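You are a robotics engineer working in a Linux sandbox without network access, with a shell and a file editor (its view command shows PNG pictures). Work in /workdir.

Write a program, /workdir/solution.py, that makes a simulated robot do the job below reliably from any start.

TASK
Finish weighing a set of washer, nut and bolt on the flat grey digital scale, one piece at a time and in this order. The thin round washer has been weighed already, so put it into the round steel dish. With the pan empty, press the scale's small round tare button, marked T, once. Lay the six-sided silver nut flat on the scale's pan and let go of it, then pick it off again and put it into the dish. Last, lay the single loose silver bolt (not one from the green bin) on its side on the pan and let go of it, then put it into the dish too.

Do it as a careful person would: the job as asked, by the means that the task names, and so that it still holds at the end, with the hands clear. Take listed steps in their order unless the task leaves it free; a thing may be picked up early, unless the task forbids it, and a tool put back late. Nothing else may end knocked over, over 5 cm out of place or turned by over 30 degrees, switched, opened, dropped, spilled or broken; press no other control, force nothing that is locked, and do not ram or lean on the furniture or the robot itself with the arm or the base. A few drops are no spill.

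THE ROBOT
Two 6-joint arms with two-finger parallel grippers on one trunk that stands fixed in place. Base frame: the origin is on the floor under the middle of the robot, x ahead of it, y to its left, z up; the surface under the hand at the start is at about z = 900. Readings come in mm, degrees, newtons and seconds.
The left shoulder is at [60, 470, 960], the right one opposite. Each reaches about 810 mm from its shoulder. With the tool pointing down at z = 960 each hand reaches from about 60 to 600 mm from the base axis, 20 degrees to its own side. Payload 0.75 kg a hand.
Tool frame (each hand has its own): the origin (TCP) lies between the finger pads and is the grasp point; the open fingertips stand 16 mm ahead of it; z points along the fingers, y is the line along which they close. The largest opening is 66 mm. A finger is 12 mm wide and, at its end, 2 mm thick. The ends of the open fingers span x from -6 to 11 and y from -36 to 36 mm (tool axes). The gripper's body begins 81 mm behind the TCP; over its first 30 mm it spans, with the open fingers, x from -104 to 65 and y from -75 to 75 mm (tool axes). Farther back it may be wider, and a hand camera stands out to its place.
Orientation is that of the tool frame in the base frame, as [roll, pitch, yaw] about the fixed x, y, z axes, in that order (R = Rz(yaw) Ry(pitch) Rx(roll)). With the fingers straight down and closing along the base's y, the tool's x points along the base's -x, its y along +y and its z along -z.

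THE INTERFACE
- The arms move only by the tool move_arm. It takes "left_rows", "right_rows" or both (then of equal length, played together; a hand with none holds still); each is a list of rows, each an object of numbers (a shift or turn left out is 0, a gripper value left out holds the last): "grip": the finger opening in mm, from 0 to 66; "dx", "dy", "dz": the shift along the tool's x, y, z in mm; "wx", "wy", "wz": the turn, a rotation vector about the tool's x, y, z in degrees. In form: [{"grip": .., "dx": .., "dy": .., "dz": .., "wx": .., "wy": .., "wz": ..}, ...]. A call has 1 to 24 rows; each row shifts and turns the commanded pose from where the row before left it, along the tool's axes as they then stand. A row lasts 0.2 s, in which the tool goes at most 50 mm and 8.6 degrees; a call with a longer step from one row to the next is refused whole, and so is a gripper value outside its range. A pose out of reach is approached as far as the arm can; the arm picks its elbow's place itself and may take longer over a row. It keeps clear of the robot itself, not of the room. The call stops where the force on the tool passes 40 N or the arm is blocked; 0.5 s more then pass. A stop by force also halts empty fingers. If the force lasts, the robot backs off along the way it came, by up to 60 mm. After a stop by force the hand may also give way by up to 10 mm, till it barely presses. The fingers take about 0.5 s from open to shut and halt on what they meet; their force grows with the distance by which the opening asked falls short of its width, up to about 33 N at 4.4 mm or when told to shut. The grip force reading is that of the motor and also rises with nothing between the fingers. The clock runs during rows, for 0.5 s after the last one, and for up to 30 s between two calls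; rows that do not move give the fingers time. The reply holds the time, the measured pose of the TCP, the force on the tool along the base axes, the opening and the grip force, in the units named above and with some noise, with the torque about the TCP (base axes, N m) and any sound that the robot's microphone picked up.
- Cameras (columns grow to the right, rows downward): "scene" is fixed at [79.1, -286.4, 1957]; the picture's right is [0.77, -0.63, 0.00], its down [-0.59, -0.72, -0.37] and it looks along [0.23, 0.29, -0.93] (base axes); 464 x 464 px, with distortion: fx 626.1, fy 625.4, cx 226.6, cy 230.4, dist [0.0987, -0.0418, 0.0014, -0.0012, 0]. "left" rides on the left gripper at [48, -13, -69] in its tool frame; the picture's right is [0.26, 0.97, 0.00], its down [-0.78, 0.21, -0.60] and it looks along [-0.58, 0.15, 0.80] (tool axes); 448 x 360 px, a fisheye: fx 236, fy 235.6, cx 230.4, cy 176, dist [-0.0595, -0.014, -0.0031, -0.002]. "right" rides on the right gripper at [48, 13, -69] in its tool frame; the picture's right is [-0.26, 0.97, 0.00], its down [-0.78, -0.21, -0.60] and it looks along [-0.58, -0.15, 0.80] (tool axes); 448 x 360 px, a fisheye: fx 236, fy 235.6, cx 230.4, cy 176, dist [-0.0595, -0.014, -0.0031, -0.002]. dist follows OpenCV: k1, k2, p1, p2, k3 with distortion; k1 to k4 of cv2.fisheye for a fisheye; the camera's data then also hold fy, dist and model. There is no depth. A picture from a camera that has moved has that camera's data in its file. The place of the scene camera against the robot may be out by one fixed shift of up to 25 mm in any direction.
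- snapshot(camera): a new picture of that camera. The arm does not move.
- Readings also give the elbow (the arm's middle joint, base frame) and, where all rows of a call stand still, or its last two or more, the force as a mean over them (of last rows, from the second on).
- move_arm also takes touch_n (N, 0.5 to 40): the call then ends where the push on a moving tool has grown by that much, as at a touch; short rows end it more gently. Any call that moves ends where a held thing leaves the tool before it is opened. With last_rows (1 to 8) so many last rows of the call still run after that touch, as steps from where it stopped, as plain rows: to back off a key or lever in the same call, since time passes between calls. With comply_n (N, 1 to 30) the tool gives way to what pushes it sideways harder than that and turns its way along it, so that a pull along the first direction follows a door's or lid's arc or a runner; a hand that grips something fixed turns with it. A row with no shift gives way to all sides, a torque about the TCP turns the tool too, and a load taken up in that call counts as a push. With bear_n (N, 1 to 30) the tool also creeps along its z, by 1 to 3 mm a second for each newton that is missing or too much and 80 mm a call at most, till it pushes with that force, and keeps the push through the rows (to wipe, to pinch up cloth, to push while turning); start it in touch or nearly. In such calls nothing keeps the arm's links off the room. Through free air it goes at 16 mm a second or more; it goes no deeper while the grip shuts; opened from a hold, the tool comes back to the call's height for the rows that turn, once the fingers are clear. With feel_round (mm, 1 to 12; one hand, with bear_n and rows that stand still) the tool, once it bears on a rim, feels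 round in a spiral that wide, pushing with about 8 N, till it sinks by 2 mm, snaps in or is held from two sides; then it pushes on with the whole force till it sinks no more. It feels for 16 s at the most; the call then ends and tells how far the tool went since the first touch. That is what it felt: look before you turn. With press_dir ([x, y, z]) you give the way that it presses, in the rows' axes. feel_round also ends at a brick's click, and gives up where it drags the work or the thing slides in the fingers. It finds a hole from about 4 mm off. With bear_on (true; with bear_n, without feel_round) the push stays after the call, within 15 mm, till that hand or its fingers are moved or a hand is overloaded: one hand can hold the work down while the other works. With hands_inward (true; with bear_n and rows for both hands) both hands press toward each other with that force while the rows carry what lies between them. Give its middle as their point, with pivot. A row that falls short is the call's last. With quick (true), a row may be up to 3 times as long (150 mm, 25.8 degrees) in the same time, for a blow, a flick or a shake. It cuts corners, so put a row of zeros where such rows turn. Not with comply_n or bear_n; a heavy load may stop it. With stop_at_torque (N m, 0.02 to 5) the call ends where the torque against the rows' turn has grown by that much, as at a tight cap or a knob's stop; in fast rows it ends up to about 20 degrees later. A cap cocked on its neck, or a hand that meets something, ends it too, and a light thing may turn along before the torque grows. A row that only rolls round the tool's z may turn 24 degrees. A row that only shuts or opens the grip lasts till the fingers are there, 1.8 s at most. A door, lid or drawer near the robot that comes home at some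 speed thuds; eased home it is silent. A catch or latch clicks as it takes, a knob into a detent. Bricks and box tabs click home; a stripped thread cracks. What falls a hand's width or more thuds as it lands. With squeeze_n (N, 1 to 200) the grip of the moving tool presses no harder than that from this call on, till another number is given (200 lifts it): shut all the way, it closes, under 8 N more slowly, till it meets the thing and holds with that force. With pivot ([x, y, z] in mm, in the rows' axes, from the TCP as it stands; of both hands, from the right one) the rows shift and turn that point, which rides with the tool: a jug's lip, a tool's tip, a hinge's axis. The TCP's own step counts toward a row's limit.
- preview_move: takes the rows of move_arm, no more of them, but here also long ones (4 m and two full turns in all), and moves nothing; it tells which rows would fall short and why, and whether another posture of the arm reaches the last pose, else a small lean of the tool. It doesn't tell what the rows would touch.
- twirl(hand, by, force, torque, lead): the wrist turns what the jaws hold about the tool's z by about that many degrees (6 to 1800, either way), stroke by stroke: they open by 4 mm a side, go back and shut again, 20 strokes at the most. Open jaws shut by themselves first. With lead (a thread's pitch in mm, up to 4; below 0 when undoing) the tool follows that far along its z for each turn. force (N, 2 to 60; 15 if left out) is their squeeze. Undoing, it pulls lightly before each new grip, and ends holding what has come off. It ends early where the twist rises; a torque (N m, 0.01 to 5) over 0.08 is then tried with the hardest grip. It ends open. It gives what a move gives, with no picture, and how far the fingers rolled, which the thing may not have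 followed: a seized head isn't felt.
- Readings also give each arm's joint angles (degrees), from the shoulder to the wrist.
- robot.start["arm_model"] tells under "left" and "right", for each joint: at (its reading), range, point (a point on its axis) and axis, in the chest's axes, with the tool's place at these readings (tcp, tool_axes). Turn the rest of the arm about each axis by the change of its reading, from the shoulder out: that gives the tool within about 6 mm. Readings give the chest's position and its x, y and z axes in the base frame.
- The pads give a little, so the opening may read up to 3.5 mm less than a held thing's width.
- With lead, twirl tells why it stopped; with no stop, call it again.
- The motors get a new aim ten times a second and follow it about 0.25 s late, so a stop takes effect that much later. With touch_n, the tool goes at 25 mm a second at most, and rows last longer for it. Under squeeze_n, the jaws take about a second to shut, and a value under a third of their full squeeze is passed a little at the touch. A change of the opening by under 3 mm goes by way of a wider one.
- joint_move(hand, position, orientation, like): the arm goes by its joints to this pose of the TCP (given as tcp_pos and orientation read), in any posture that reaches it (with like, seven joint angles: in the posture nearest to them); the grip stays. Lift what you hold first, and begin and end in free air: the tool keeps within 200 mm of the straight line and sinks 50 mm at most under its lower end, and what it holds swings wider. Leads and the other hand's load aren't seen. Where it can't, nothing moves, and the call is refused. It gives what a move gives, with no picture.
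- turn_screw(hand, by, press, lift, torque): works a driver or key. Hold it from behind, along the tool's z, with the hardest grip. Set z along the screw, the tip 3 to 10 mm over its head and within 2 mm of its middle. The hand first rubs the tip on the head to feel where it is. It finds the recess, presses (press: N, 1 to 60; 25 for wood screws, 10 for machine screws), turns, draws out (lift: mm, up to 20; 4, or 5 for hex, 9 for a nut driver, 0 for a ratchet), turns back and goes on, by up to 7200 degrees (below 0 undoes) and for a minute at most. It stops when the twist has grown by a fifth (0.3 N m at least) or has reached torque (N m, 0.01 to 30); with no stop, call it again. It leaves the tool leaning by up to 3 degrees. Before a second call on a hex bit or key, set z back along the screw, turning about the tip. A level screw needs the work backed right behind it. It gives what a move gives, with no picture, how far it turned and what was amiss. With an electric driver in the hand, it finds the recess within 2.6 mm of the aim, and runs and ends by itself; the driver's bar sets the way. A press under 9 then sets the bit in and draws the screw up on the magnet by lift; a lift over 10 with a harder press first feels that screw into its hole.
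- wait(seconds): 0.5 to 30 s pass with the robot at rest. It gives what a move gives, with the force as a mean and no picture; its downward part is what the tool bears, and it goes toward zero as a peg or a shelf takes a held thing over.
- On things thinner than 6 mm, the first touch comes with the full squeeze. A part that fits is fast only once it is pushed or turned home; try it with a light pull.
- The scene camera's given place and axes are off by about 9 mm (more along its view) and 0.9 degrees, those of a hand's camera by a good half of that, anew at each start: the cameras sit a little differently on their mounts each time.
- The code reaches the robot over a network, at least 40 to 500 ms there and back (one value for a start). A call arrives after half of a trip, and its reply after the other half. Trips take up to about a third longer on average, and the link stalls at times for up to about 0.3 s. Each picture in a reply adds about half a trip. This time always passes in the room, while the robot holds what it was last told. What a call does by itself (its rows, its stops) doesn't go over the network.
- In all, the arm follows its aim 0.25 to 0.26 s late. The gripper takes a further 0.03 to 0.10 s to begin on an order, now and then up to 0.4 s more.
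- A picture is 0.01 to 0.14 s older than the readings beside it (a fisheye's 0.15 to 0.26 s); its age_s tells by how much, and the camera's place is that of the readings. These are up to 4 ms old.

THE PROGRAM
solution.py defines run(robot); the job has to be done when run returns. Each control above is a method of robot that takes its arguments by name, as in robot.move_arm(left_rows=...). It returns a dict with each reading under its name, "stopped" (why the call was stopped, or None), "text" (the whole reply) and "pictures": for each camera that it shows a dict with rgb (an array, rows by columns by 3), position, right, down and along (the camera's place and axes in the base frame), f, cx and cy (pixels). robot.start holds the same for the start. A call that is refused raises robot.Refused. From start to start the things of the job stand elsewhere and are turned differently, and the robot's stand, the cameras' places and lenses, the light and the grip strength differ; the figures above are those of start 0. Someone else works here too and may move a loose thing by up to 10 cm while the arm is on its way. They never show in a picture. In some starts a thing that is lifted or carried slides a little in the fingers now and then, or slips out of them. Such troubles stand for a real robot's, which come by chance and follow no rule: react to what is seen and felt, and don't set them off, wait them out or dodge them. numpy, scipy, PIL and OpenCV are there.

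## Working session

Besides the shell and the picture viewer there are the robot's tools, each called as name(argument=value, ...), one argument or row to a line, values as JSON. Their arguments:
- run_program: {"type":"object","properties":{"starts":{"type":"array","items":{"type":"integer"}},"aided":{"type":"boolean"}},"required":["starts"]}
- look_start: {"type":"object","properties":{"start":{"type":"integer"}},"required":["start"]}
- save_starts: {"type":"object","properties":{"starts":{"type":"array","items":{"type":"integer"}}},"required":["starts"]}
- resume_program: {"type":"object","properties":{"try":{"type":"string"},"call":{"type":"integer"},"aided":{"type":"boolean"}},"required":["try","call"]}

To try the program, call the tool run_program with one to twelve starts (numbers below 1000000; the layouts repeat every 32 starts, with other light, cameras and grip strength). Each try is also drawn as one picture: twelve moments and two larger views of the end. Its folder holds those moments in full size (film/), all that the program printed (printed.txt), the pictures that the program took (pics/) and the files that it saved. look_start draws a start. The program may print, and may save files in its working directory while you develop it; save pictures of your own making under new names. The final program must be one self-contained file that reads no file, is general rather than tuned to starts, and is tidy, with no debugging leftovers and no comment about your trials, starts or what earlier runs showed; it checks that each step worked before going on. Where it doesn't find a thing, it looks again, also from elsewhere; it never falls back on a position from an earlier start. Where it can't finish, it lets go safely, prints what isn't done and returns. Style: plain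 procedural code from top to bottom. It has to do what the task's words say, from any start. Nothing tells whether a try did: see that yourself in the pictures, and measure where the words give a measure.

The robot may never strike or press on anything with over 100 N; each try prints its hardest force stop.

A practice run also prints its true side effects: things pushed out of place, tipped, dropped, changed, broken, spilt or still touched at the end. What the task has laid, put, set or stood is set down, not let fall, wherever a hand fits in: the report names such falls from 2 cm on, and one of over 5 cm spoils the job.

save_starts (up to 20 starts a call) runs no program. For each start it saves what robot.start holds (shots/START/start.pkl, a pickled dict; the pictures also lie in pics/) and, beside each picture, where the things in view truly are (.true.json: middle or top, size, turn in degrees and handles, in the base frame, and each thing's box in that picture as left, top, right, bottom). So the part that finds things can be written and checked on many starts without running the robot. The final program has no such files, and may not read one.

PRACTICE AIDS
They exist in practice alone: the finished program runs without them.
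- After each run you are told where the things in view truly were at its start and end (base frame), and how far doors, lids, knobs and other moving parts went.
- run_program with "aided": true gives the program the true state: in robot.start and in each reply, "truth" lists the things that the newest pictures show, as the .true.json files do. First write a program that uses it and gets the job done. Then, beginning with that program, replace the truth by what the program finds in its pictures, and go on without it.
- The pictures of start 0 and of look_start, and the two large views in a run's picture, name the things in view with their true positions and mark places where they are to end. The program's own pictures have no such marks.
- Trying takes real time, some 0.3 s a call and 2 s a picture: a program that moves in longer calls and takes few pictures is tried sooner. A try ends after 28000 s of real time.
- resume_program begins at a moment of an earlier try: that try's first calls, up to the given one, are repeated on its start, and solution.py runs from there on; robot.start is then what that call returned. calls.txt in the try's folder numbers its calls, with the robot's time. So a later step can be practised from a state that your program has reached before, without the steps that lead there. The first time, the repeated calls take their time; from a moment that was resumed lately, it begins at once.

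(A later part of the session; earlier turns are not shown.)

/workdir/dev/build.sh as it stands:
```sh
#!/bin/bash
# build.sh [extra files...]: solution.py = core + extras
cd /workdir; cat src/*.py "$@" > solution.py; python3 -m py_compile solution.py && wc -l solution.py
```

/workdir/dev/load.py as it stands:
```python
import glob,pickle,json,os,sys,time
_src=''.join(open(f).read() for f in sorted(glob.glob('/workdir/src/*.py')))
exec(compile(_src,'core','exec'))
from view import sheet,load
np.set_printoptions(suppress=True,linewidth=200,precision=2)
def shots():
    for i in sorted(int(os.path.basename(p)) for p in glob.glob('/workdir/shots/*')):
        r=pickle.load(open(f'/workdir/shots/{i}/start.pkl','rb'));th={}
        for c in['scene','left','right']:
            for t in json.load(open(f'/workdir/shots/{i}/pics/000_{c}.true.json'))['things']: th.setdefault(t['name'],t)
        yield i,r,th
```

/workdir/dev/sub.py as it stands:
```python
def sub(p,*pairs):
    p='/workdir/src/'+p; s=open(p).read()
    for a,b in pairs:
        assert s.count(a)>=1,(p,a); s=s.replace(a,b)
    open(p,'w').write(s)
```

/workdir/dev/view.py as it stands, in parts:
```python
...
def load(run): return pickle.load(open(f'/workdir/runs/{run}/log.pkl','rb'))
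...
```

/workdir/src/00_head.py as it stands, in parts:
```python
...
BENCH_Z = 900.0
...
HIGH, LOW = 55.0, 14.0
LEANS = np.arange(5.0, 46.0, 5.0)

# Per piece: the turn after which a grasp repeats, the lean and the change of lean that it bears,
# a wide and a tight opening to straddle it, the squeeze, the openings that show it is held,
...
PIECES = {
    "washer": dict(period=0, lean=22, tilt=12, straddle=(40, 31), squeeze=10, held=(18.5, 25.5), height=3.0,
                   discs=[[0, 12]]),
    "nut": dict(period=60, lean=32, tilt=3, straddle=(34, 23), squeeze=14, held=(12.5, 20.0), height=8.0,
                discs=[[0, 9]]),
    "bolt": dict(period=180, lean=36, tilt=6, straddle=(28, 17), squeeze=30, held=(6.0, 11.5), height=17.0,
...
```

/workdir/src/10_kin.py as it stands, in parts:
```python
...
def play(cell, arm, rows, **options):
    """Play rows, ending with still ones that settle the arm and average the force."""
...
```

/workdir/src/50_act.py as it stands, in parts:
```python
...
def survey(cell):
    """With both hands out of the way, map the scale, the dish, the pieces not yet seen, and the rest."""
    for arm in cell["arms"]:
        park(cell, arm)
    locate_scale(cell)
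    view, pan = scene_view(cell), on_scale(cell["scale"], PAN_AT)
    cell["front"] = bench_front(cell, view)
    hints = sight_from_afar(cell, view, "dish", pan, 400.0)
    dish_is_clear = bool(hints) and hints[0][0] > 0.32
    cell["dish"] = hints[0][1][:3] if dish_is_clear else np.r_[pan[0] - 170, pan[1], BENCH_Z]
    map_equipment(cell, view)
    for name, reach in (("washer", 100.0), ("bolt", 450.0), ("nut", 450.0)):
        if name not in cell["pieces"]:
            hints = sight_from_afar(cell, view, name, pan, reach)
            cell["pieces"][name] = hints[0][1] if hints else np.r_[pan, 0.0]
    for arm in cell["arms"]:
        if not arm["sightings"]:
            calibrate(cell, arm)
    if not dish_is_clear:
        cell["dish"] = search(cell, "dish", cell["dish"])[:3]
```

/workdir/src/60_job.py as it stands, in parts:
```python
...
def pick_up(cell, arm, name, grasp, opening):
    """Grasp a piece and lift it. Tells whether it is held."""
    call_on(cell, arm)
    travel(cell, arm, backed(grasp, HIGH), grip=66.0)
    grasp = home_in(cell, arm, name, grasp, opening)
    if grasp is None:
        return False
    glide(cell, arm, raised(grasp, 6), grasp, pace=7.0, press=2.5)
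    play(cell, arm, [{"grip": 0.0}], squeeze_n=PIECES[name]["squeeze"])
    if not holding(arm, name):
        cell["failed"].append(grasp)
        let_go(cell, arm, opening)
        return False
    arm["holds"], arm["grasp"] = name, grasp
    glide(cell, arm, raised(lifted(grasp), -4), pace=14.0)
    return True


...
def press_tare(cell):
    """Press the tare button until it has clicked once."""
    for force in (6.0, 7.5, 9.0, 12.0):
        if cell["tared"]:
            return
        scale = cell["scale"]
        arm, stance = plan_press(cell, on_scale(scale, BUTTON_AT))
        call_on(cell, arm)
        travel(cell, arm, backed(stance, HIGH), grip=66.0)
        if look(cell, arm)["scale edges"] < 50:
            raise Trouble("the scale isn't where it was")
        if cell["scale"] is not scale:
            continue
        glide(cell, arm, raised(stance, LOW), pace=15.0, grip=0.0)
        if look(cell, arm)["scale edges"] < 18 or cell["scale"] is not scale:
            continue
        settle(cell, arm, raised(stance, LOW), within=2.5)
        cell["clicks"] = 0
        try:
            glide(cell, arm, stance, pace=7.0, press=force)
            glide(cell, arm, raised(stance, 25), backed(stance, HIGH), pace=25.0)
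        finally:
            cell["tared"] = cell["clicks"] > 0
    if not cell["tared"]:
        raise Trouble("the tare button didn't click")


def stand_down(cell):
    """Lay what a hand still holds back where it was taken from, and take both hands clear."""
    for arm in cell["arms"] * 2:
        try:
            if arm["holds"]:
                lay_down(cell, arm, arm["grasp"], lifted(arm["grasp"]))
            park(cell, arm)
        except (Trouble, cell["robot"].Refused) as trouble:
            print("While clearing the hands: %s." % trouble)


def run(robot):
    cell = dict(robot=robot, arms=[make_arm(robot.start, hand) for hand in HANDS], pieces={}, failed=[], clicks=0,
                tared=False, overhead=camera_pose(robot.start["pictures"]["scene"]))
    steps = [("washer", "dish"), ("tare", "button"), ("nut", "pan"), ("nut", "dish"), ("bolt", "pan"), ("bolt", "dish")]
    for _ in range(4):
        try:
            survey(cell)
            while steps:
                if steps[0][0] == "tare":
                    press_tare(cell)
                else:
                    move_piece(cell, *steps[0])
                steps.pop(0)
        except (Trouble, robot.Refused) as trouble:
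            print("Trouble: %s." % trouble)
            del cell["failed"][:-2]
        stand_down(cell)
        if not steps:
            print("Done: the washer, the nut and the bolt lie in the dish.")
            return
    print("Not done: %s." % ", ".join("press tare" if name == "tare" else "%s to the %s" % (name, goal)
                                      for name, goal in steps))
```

View /workdir/tmp/a.png

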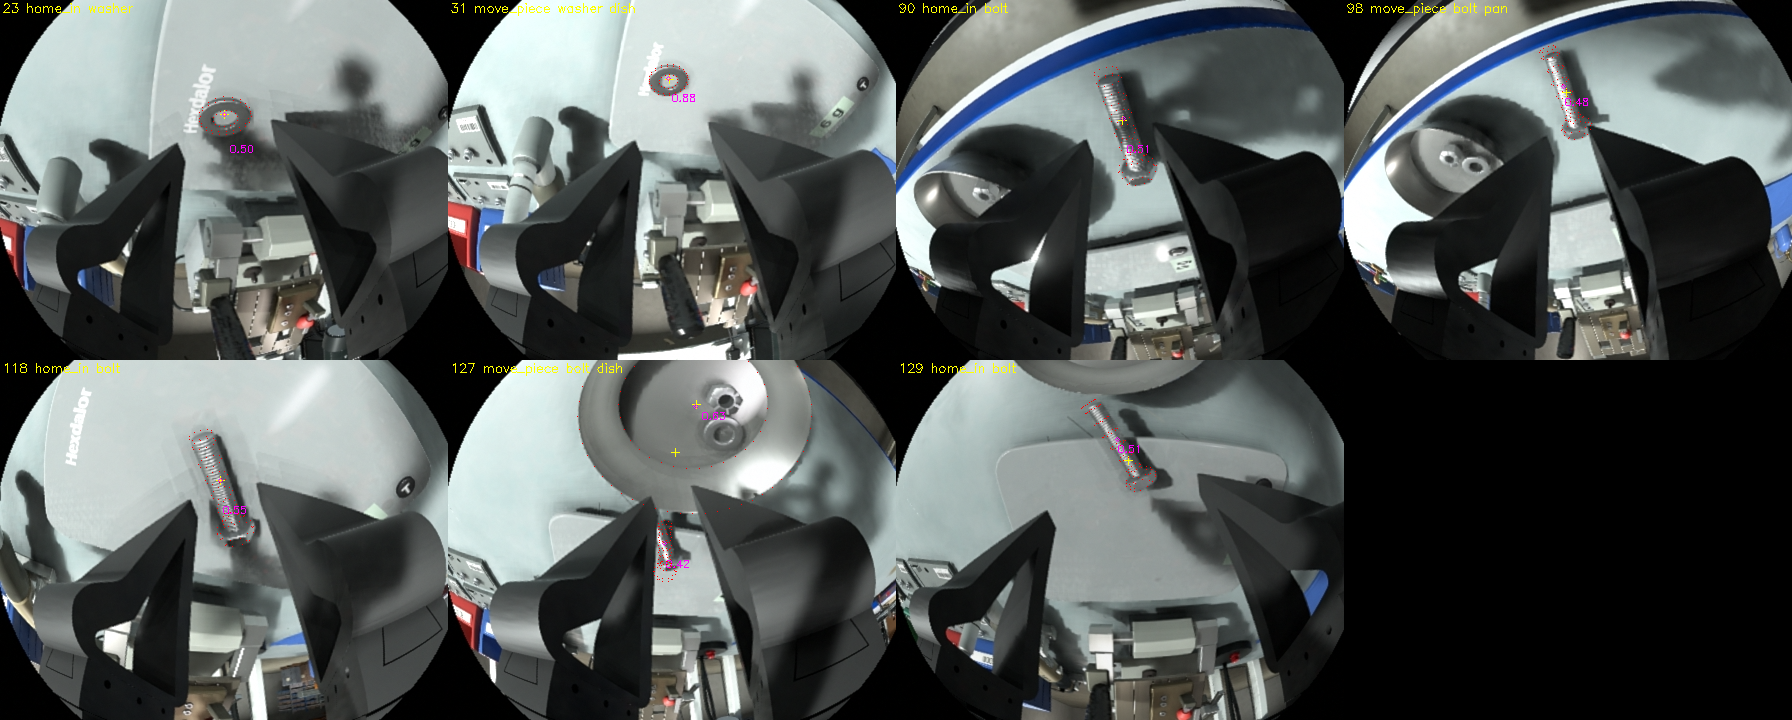

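```bash
cd /workdir/dev; cp -r ../src ../tmp/src_v3; python3 - <<'E'
from sub import sub
sub('60_job.py',
('''    play(cell, arm, [{"grip": 0.0}], squeeze_n=PIECES[name]["squeeze"])
''','''    play(cell, arm, [{"grip": 0.0}], squeeze_n=PIECES[name]["squeeze"])
    play(cell, arm, [{"grip": 0.0}], squeeze_n=30)
'''),
('["scale edges"] < 50','["scale edges"] < 30'))
E
./build.sh dev/wrap.py
```

```text
1527 solution.py
```

run_program(
  starts=[106,97],
)

```text
start 106: the program ran to its end; ended at 246 s after 118 calls; force stops 0; side effects: none; picture: runs/018_start106/film.png
truly, at the start (base frame, mm): washer middle [487.0, -176.0, 919.0], turned 93.0 degrees; steel parts dish middle [306.0, -127.0, 915.0], turned 101.0 degrees; digital scale tare button middle [425.0, -14.0, 919.0], slid to -0.0 (shut 0.0, open 2.0); nut middle [340.0, -312.0, 904.0], turned 12.0 degrees; digital scale pan top [480.0, -118.0, 918.0], turned -180.0 degrees; bolt middle [288.0, -16.0, 909.0], turned 175.0 degrees; beige nutrunner bit middle [531.0, -269.0, 1003.0], turned to 0.0 degrees (shut 0.0, open 360.0); digital scale middle [480.0, -100.0, 909.0], turned -180.0 degrees; latch plate middle [571.0, -400.0, 906.0], turned 0.0 degrees; work bench fixture clamp middle [637.0, -97.0, 1013.0], turned to 31.0 degrees (shut 0.0, open 95.0); latch plate middle [576.0, -550.0, 906.0], turned 0.0 degrees
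truly, at the end (base frame, mm): washer middle [319.0, -104.0, 905.0], turned 137.0 degrees; steel parts dish middle [306.0, -127.0, 915.0], turned 101.0 degrees; digital scale tare button middle [425.0, -14.0, 919.0], slid to -0.0 (shut 0.0, open 2.0); nut middle [294.0, -117.0, 908.0], turned 60.0 degrees; digital scale pan top [480.0, -118.0, 918.0], turned 180.0 degrees; bolt middle [313.0, -144.0, 913.0], turned -150.0 degrees; latch plate middle [576.0, -550.0, 906.0], turned 0.0 degrees; latch plate right screw middle [590.0, -570.0, 915.0], turned to 0.0 degrees (shut 0.0, open 1080.0); latch plate middle [571.0, -400.0, 906.0], turned 0.0 degrees; link arm middle [617.0, -670.0, 907.0], turned 0.0 degrees; beige nutrunner bit middle [531.0, -269.0, 1003.0], turned to 0.0 degrees (shut 0.0, open 360.0); link arm middle [617.0, -725.0, 907.0], turned 0.0 degrees; black link arm bush middle [660.0, -670.0, 920.0], slid to 0.0 (shut 0.0, open 10.0); blue link arm bush middle [660.0, -725.0, 920.0], slid to 0.0 (shut 0.0, open 10.0); link arm middle [617.0, -780.0, 907.0], turned 0.0 degrees; latch plate middle [696.0, -555.0, 906.0], turned 0.0 degrees
truly, parts that move: digital scale tare button slides from 0 (shut) to 2 (open) mm: -0 at the start, -0 to 2 on the way, -0 at the end; beige nutrunner bit turns from 0 (shut) to 360 (open) degrees: 0 at the start, 0 to 0 on the way, 0 at the end; work bench fixture clamp turns from 0 (shut) to 95 (open) degrees: 31 at the start, 31 to 31 on the way, 31 at the end; tester on key slides from 0 (shut) to 2 (open) mm: -0 at the start, -0 to -0 on the way, -0 at the end; tester zero key slides from 0 (shut) to 2 (open) mm: -0 at the start, -0 to -0 on the way, -0 at the end; silver link arm bush slides from 0 (shut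) to 10 (open) mm: 0 at the start, 0 to 0 on the way, 0 at the end; work bench fixture swing stop turns from -90 (shut) to 0 (open) degrees: -90 at the start, -90 to -90 on the way, -90 at the end; latch plate left screw turns from 0 (shut) to 1080 (open) degrees: 0 at the start, 0 to 0 on the way, 0 at the end
Done: the washer, the nut and the bolt lie in the dish.

start 97: the program ran to its end; ended at 252 s after 127 calls; force stops 0; side effects: none; picture: runs/018_start97/film.png
truly, at the start (base frame, mm): washer middle [532.0, -76.0, 919.0], turned -82.0 degrees; steel parts dish middle [305.0, -52.0, 915.0], turned 86.0 degrees; digital scale tare button middle [425.0, -14.0, 919.0], slid to -0.0 (shut 0.0, open 2.0); nut middle [370.0, -182.0, 904.0], turned -96.0 degrees; digital scale pan top [480.0, -118.0, 918.0], turned -180.0 degrees; bolt middle [446.0, 93.0, 909.0], turned -179.0 degrees; beige nutrunner bit middle [531.0, -269.0, 1003.0], turned to 0.0 degrees (shut 0.0, open 360.0); digital scale middle [480.0, -100.0, 909.0], turned -180.0 degrees; work bench fixture clamp middle [637.0, -97.0, 1013.0], turned to 31.0 degrees (shut 0.0, open 95.0); latch plate middle [571.0, -400.0, 906.0], turned 0.0 degrees
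truly, at the end (base frame, mm): washer middle [318.0, -28.0, 905.0], turned -49.0 degrees; steel parts dish middle [305.0, -52.0, 915.0], turned 86.0 degrees; digital scale tare button middle [424.0, -14.0, 919.0], slid to -0.0 (shut 0.0, open 2.0); nut middle [294.0, -34.0, 908.0], turned -60.0 degrees; digital scale pan top [480.0, -118.0, 918.0], turned -180.0 degrees; bolt middle [300.0, -65.0, 913.0], turned 149.0 degrees; latch plate middle [576.0, -550.0, 906.0], turned 0.0 degrees; latch plate right screw middle [590.0, -570.0, 915.0], turned to 0.0 degrees (shut 0.0, open 1080.0); latch plate middle [571.0, -400.0, 906.0], turned 0.0 degrees; link arm middle [617.0, -670.0, 907.0], turned 0.0 degrees; beige nutrunner bit middle [531.0, -269.0, 1003.0], turned to 0.0 degrees (shut 0.0, open 360.0); link arm middle [617.0, -725.0, 907.0], turned 0.0 degrees; black link arm bush middle [660.0, -670.0, 920.0], slid to 0.0 (shut 0.0, open 10.0); blue link arm bush middle [660.0, -725.0, 920.0], slid to 0.0 (shut 0.0, open 10.0); link arm middle [617.0, -780.0, 907.0], turned 0.0 degrees; latch plate middle [696.0, -555.0, 906.0], turned 0.0 degrees
truly, parts that move: digital scale tare button slides from 0 (shut) to 2 (open) mm: -0 at the start, -0 to 2 on the way, -0 at the end; beige nutrunner bit turns from 0 (shut) to 360 (open) degrees: 0 at the start, 0 to 0 on the way, 0 at the end; work bench fixture clamp turns from 0 (shut) to 95 (open) degrees: 31 at the start, 31 to 31 on the way, 31 at the end; tester zero key slides from 0 (shut) to 2 (open) mm: -0 at the start, -0 to -0 on the way, -0 at the end; black link arm bush slides from 0 (shut) to 10 (open) mm: 0 at the start, 0 to 0 on the way, 0 at the end; blue link arm bush slides from 0 (shut) to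 10 (open) mm: 0 at the start, 0 to 0 on the way, 0 at the end; work bench fixture swing stop turns from -90 (shut) to 0 (open) degrees: -90 at the start, -90 to -90 on the way, -90 at the end; silver link arm bush slides from 0 (shut) to 10 (open) mm: 0 at the start, 0 to 0 on the way, 0 at the end
 212.3 SLIP pick_up bolt the bolt slipped from the fingers
 217.1 find dish #107 in move_piece bolt dish NONE [[], []]
Done: the washer, the nut and the bolt lie in the dish.
```

```bash
cd /workdir/runs; grep -h "held" 018_*/notes.txt | cut -c1-100; cd ../dev; python3 - <<'E'
from data import *
for run in ('018_start106','018_start97','017_start106','014_start106'):
    L=load(run)
    print(run)
    for name,r,k in L:
        if name=='move_arm' and 'squeeze_n' in k['args']:
            h=[x for x in k['args']][0][:-5]
            print(k['n'],k['tag'],k['args']['squeeze_n'],r[h+'_opening'],r[h+'_finger_force'],r['time'])
E
```

```text
  72.8 pick_up washer held 21.9
 119.2 pick_up nut held 15.3
 152.5 pick_up nut held 15.3
 193.1 pick_up bolt held 8.3
 224.3 pick_up bolt held 8.2
  69.7 pick_up washer held 22.2
 115.8 pick_up nut held 15.3
 144.5 pick_up nut held 15.3
 182.3 pick_up bolt held 8.0
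 230.5 pick_up bolt held 8.3
018_start106
25 pick_up washer 10 22.9 8.7 69.7
26 pick_up washer 30 22.0 30.0 71.0
49 pick_up nut 14 15.6 11.7 115.8
50 pick_up nut 30 15.1 30.1 117.1
66 pick_up nut 14 15.9 11.4 149.4
67 pick_up nut 30 15.3 31.1 150.7
89 pick_up bolt 30 8.3 31.0 189.5
90 pick_up bolt 30 8.3 31.0 191.0
105 pick_up bolt 30 8.2 31.0 221.2
106 pick_up bolt 30 8.2 30.3 222.5
018_start97
25 pick_up washer 10 23.0 10.0 66.8
26 pick_up washer 30 22.2 32.1 68.1
50 pick_up nut 14 15.9 12.8 112.5
51 pick_up nut 30 15.3 32.4 113.8
66 pick_up nut 14 15.8 13.4 141.6
67 pick_up nut 30 15.4 33.5 142.8
84 pick_up bolt 30 8.0 32.8 179.0
85 pick_up bolt 30 8.0 33.1 180.2
101 pick_up bolt 30 8.4 33.1 209.4
102 pick_up bolt 30 8.4 33.3 210.7
113 pick_up bolt 30 8.3 32.7 227.6
114 pick_up bolt 30 8.3 32.7 228.8
017_start106
25 pick_up washer 10 22.7 8.7 71.1
37 pick_up washer 10 22.9 9.4 91.5
60 pick_up nut 14 15.6 11.5 138.1
76 pick_up nut 14 16.0 12.2 171.6
92 pick_up bolt 30 8.4 31.0 204.2
105 pick_up bolt 30 8.5 30.9 227.2
120 pick_up bolt 30 8.1 30.7 257.9
137 pick_up bolt 30 8.5 30.9 291.2
014_start106
```

```bash
cd /workdir/dev; python3 - <<'E'
from sub import sub
sub('60_job.py',
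('''    play(cell, arm, [{"grip": 0.0}], squeeze_n=PIECES[name]["squeeze"])
    play(cell, arm, [{"grip": 0.0}], squeeze_n=30)
''','''    for squeeze in (GENTLE, PIECES[name]["squeeze"]):
        play(cell, arm, [{"grip": 0.0}], squeeze_n=squeeze)
'''),
('"""Grasp a piece and lift it. Tells whether it is held."""','"""Close gently on a piece, tighten the grip and lift. Tells whether it is held."""'),
('"""Lay what a hand still holds back where it was taken from, and take both hands clear."""',
 '"""Lay what a hand still holds back where it was taken from, and take both hands clear, in two tries."""'),
('        except (Trouble, robot.Refused) as trouble:\n            print("Trouble','        except (Trouble, ValueError, robot.Refused) as trouble:\n            print("Trouble'),
)
sub('00_head.py',
('LEANS = np.arange(5.0, 46.0, 5.0)\n','LEANS = np.arange(5.0, 46.0, 5.0)\nGENTLE = 10\n'),
('straddle=(40, 31), squeeze=10,','straddle=(40, 31), squeeze=24,'),
('straddle=(34, 23), squeeze=14,','straddle=(34, 23), squeeze=30,'),
)
sub('50_act.py',
('''    cell["dish"] = hints[0][1][:3] if dish_is_clear else np.r_[pan[0] - 170, pan[1], BENCH_Z]
''','''    cell["dish"] = hints[0][1][:3] if hints else np.r_[cell["front"], pan[1], BENCH_Z]
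'''))
E
./build.sh dev/wrap.py
```

```text
1528 solution.py
```

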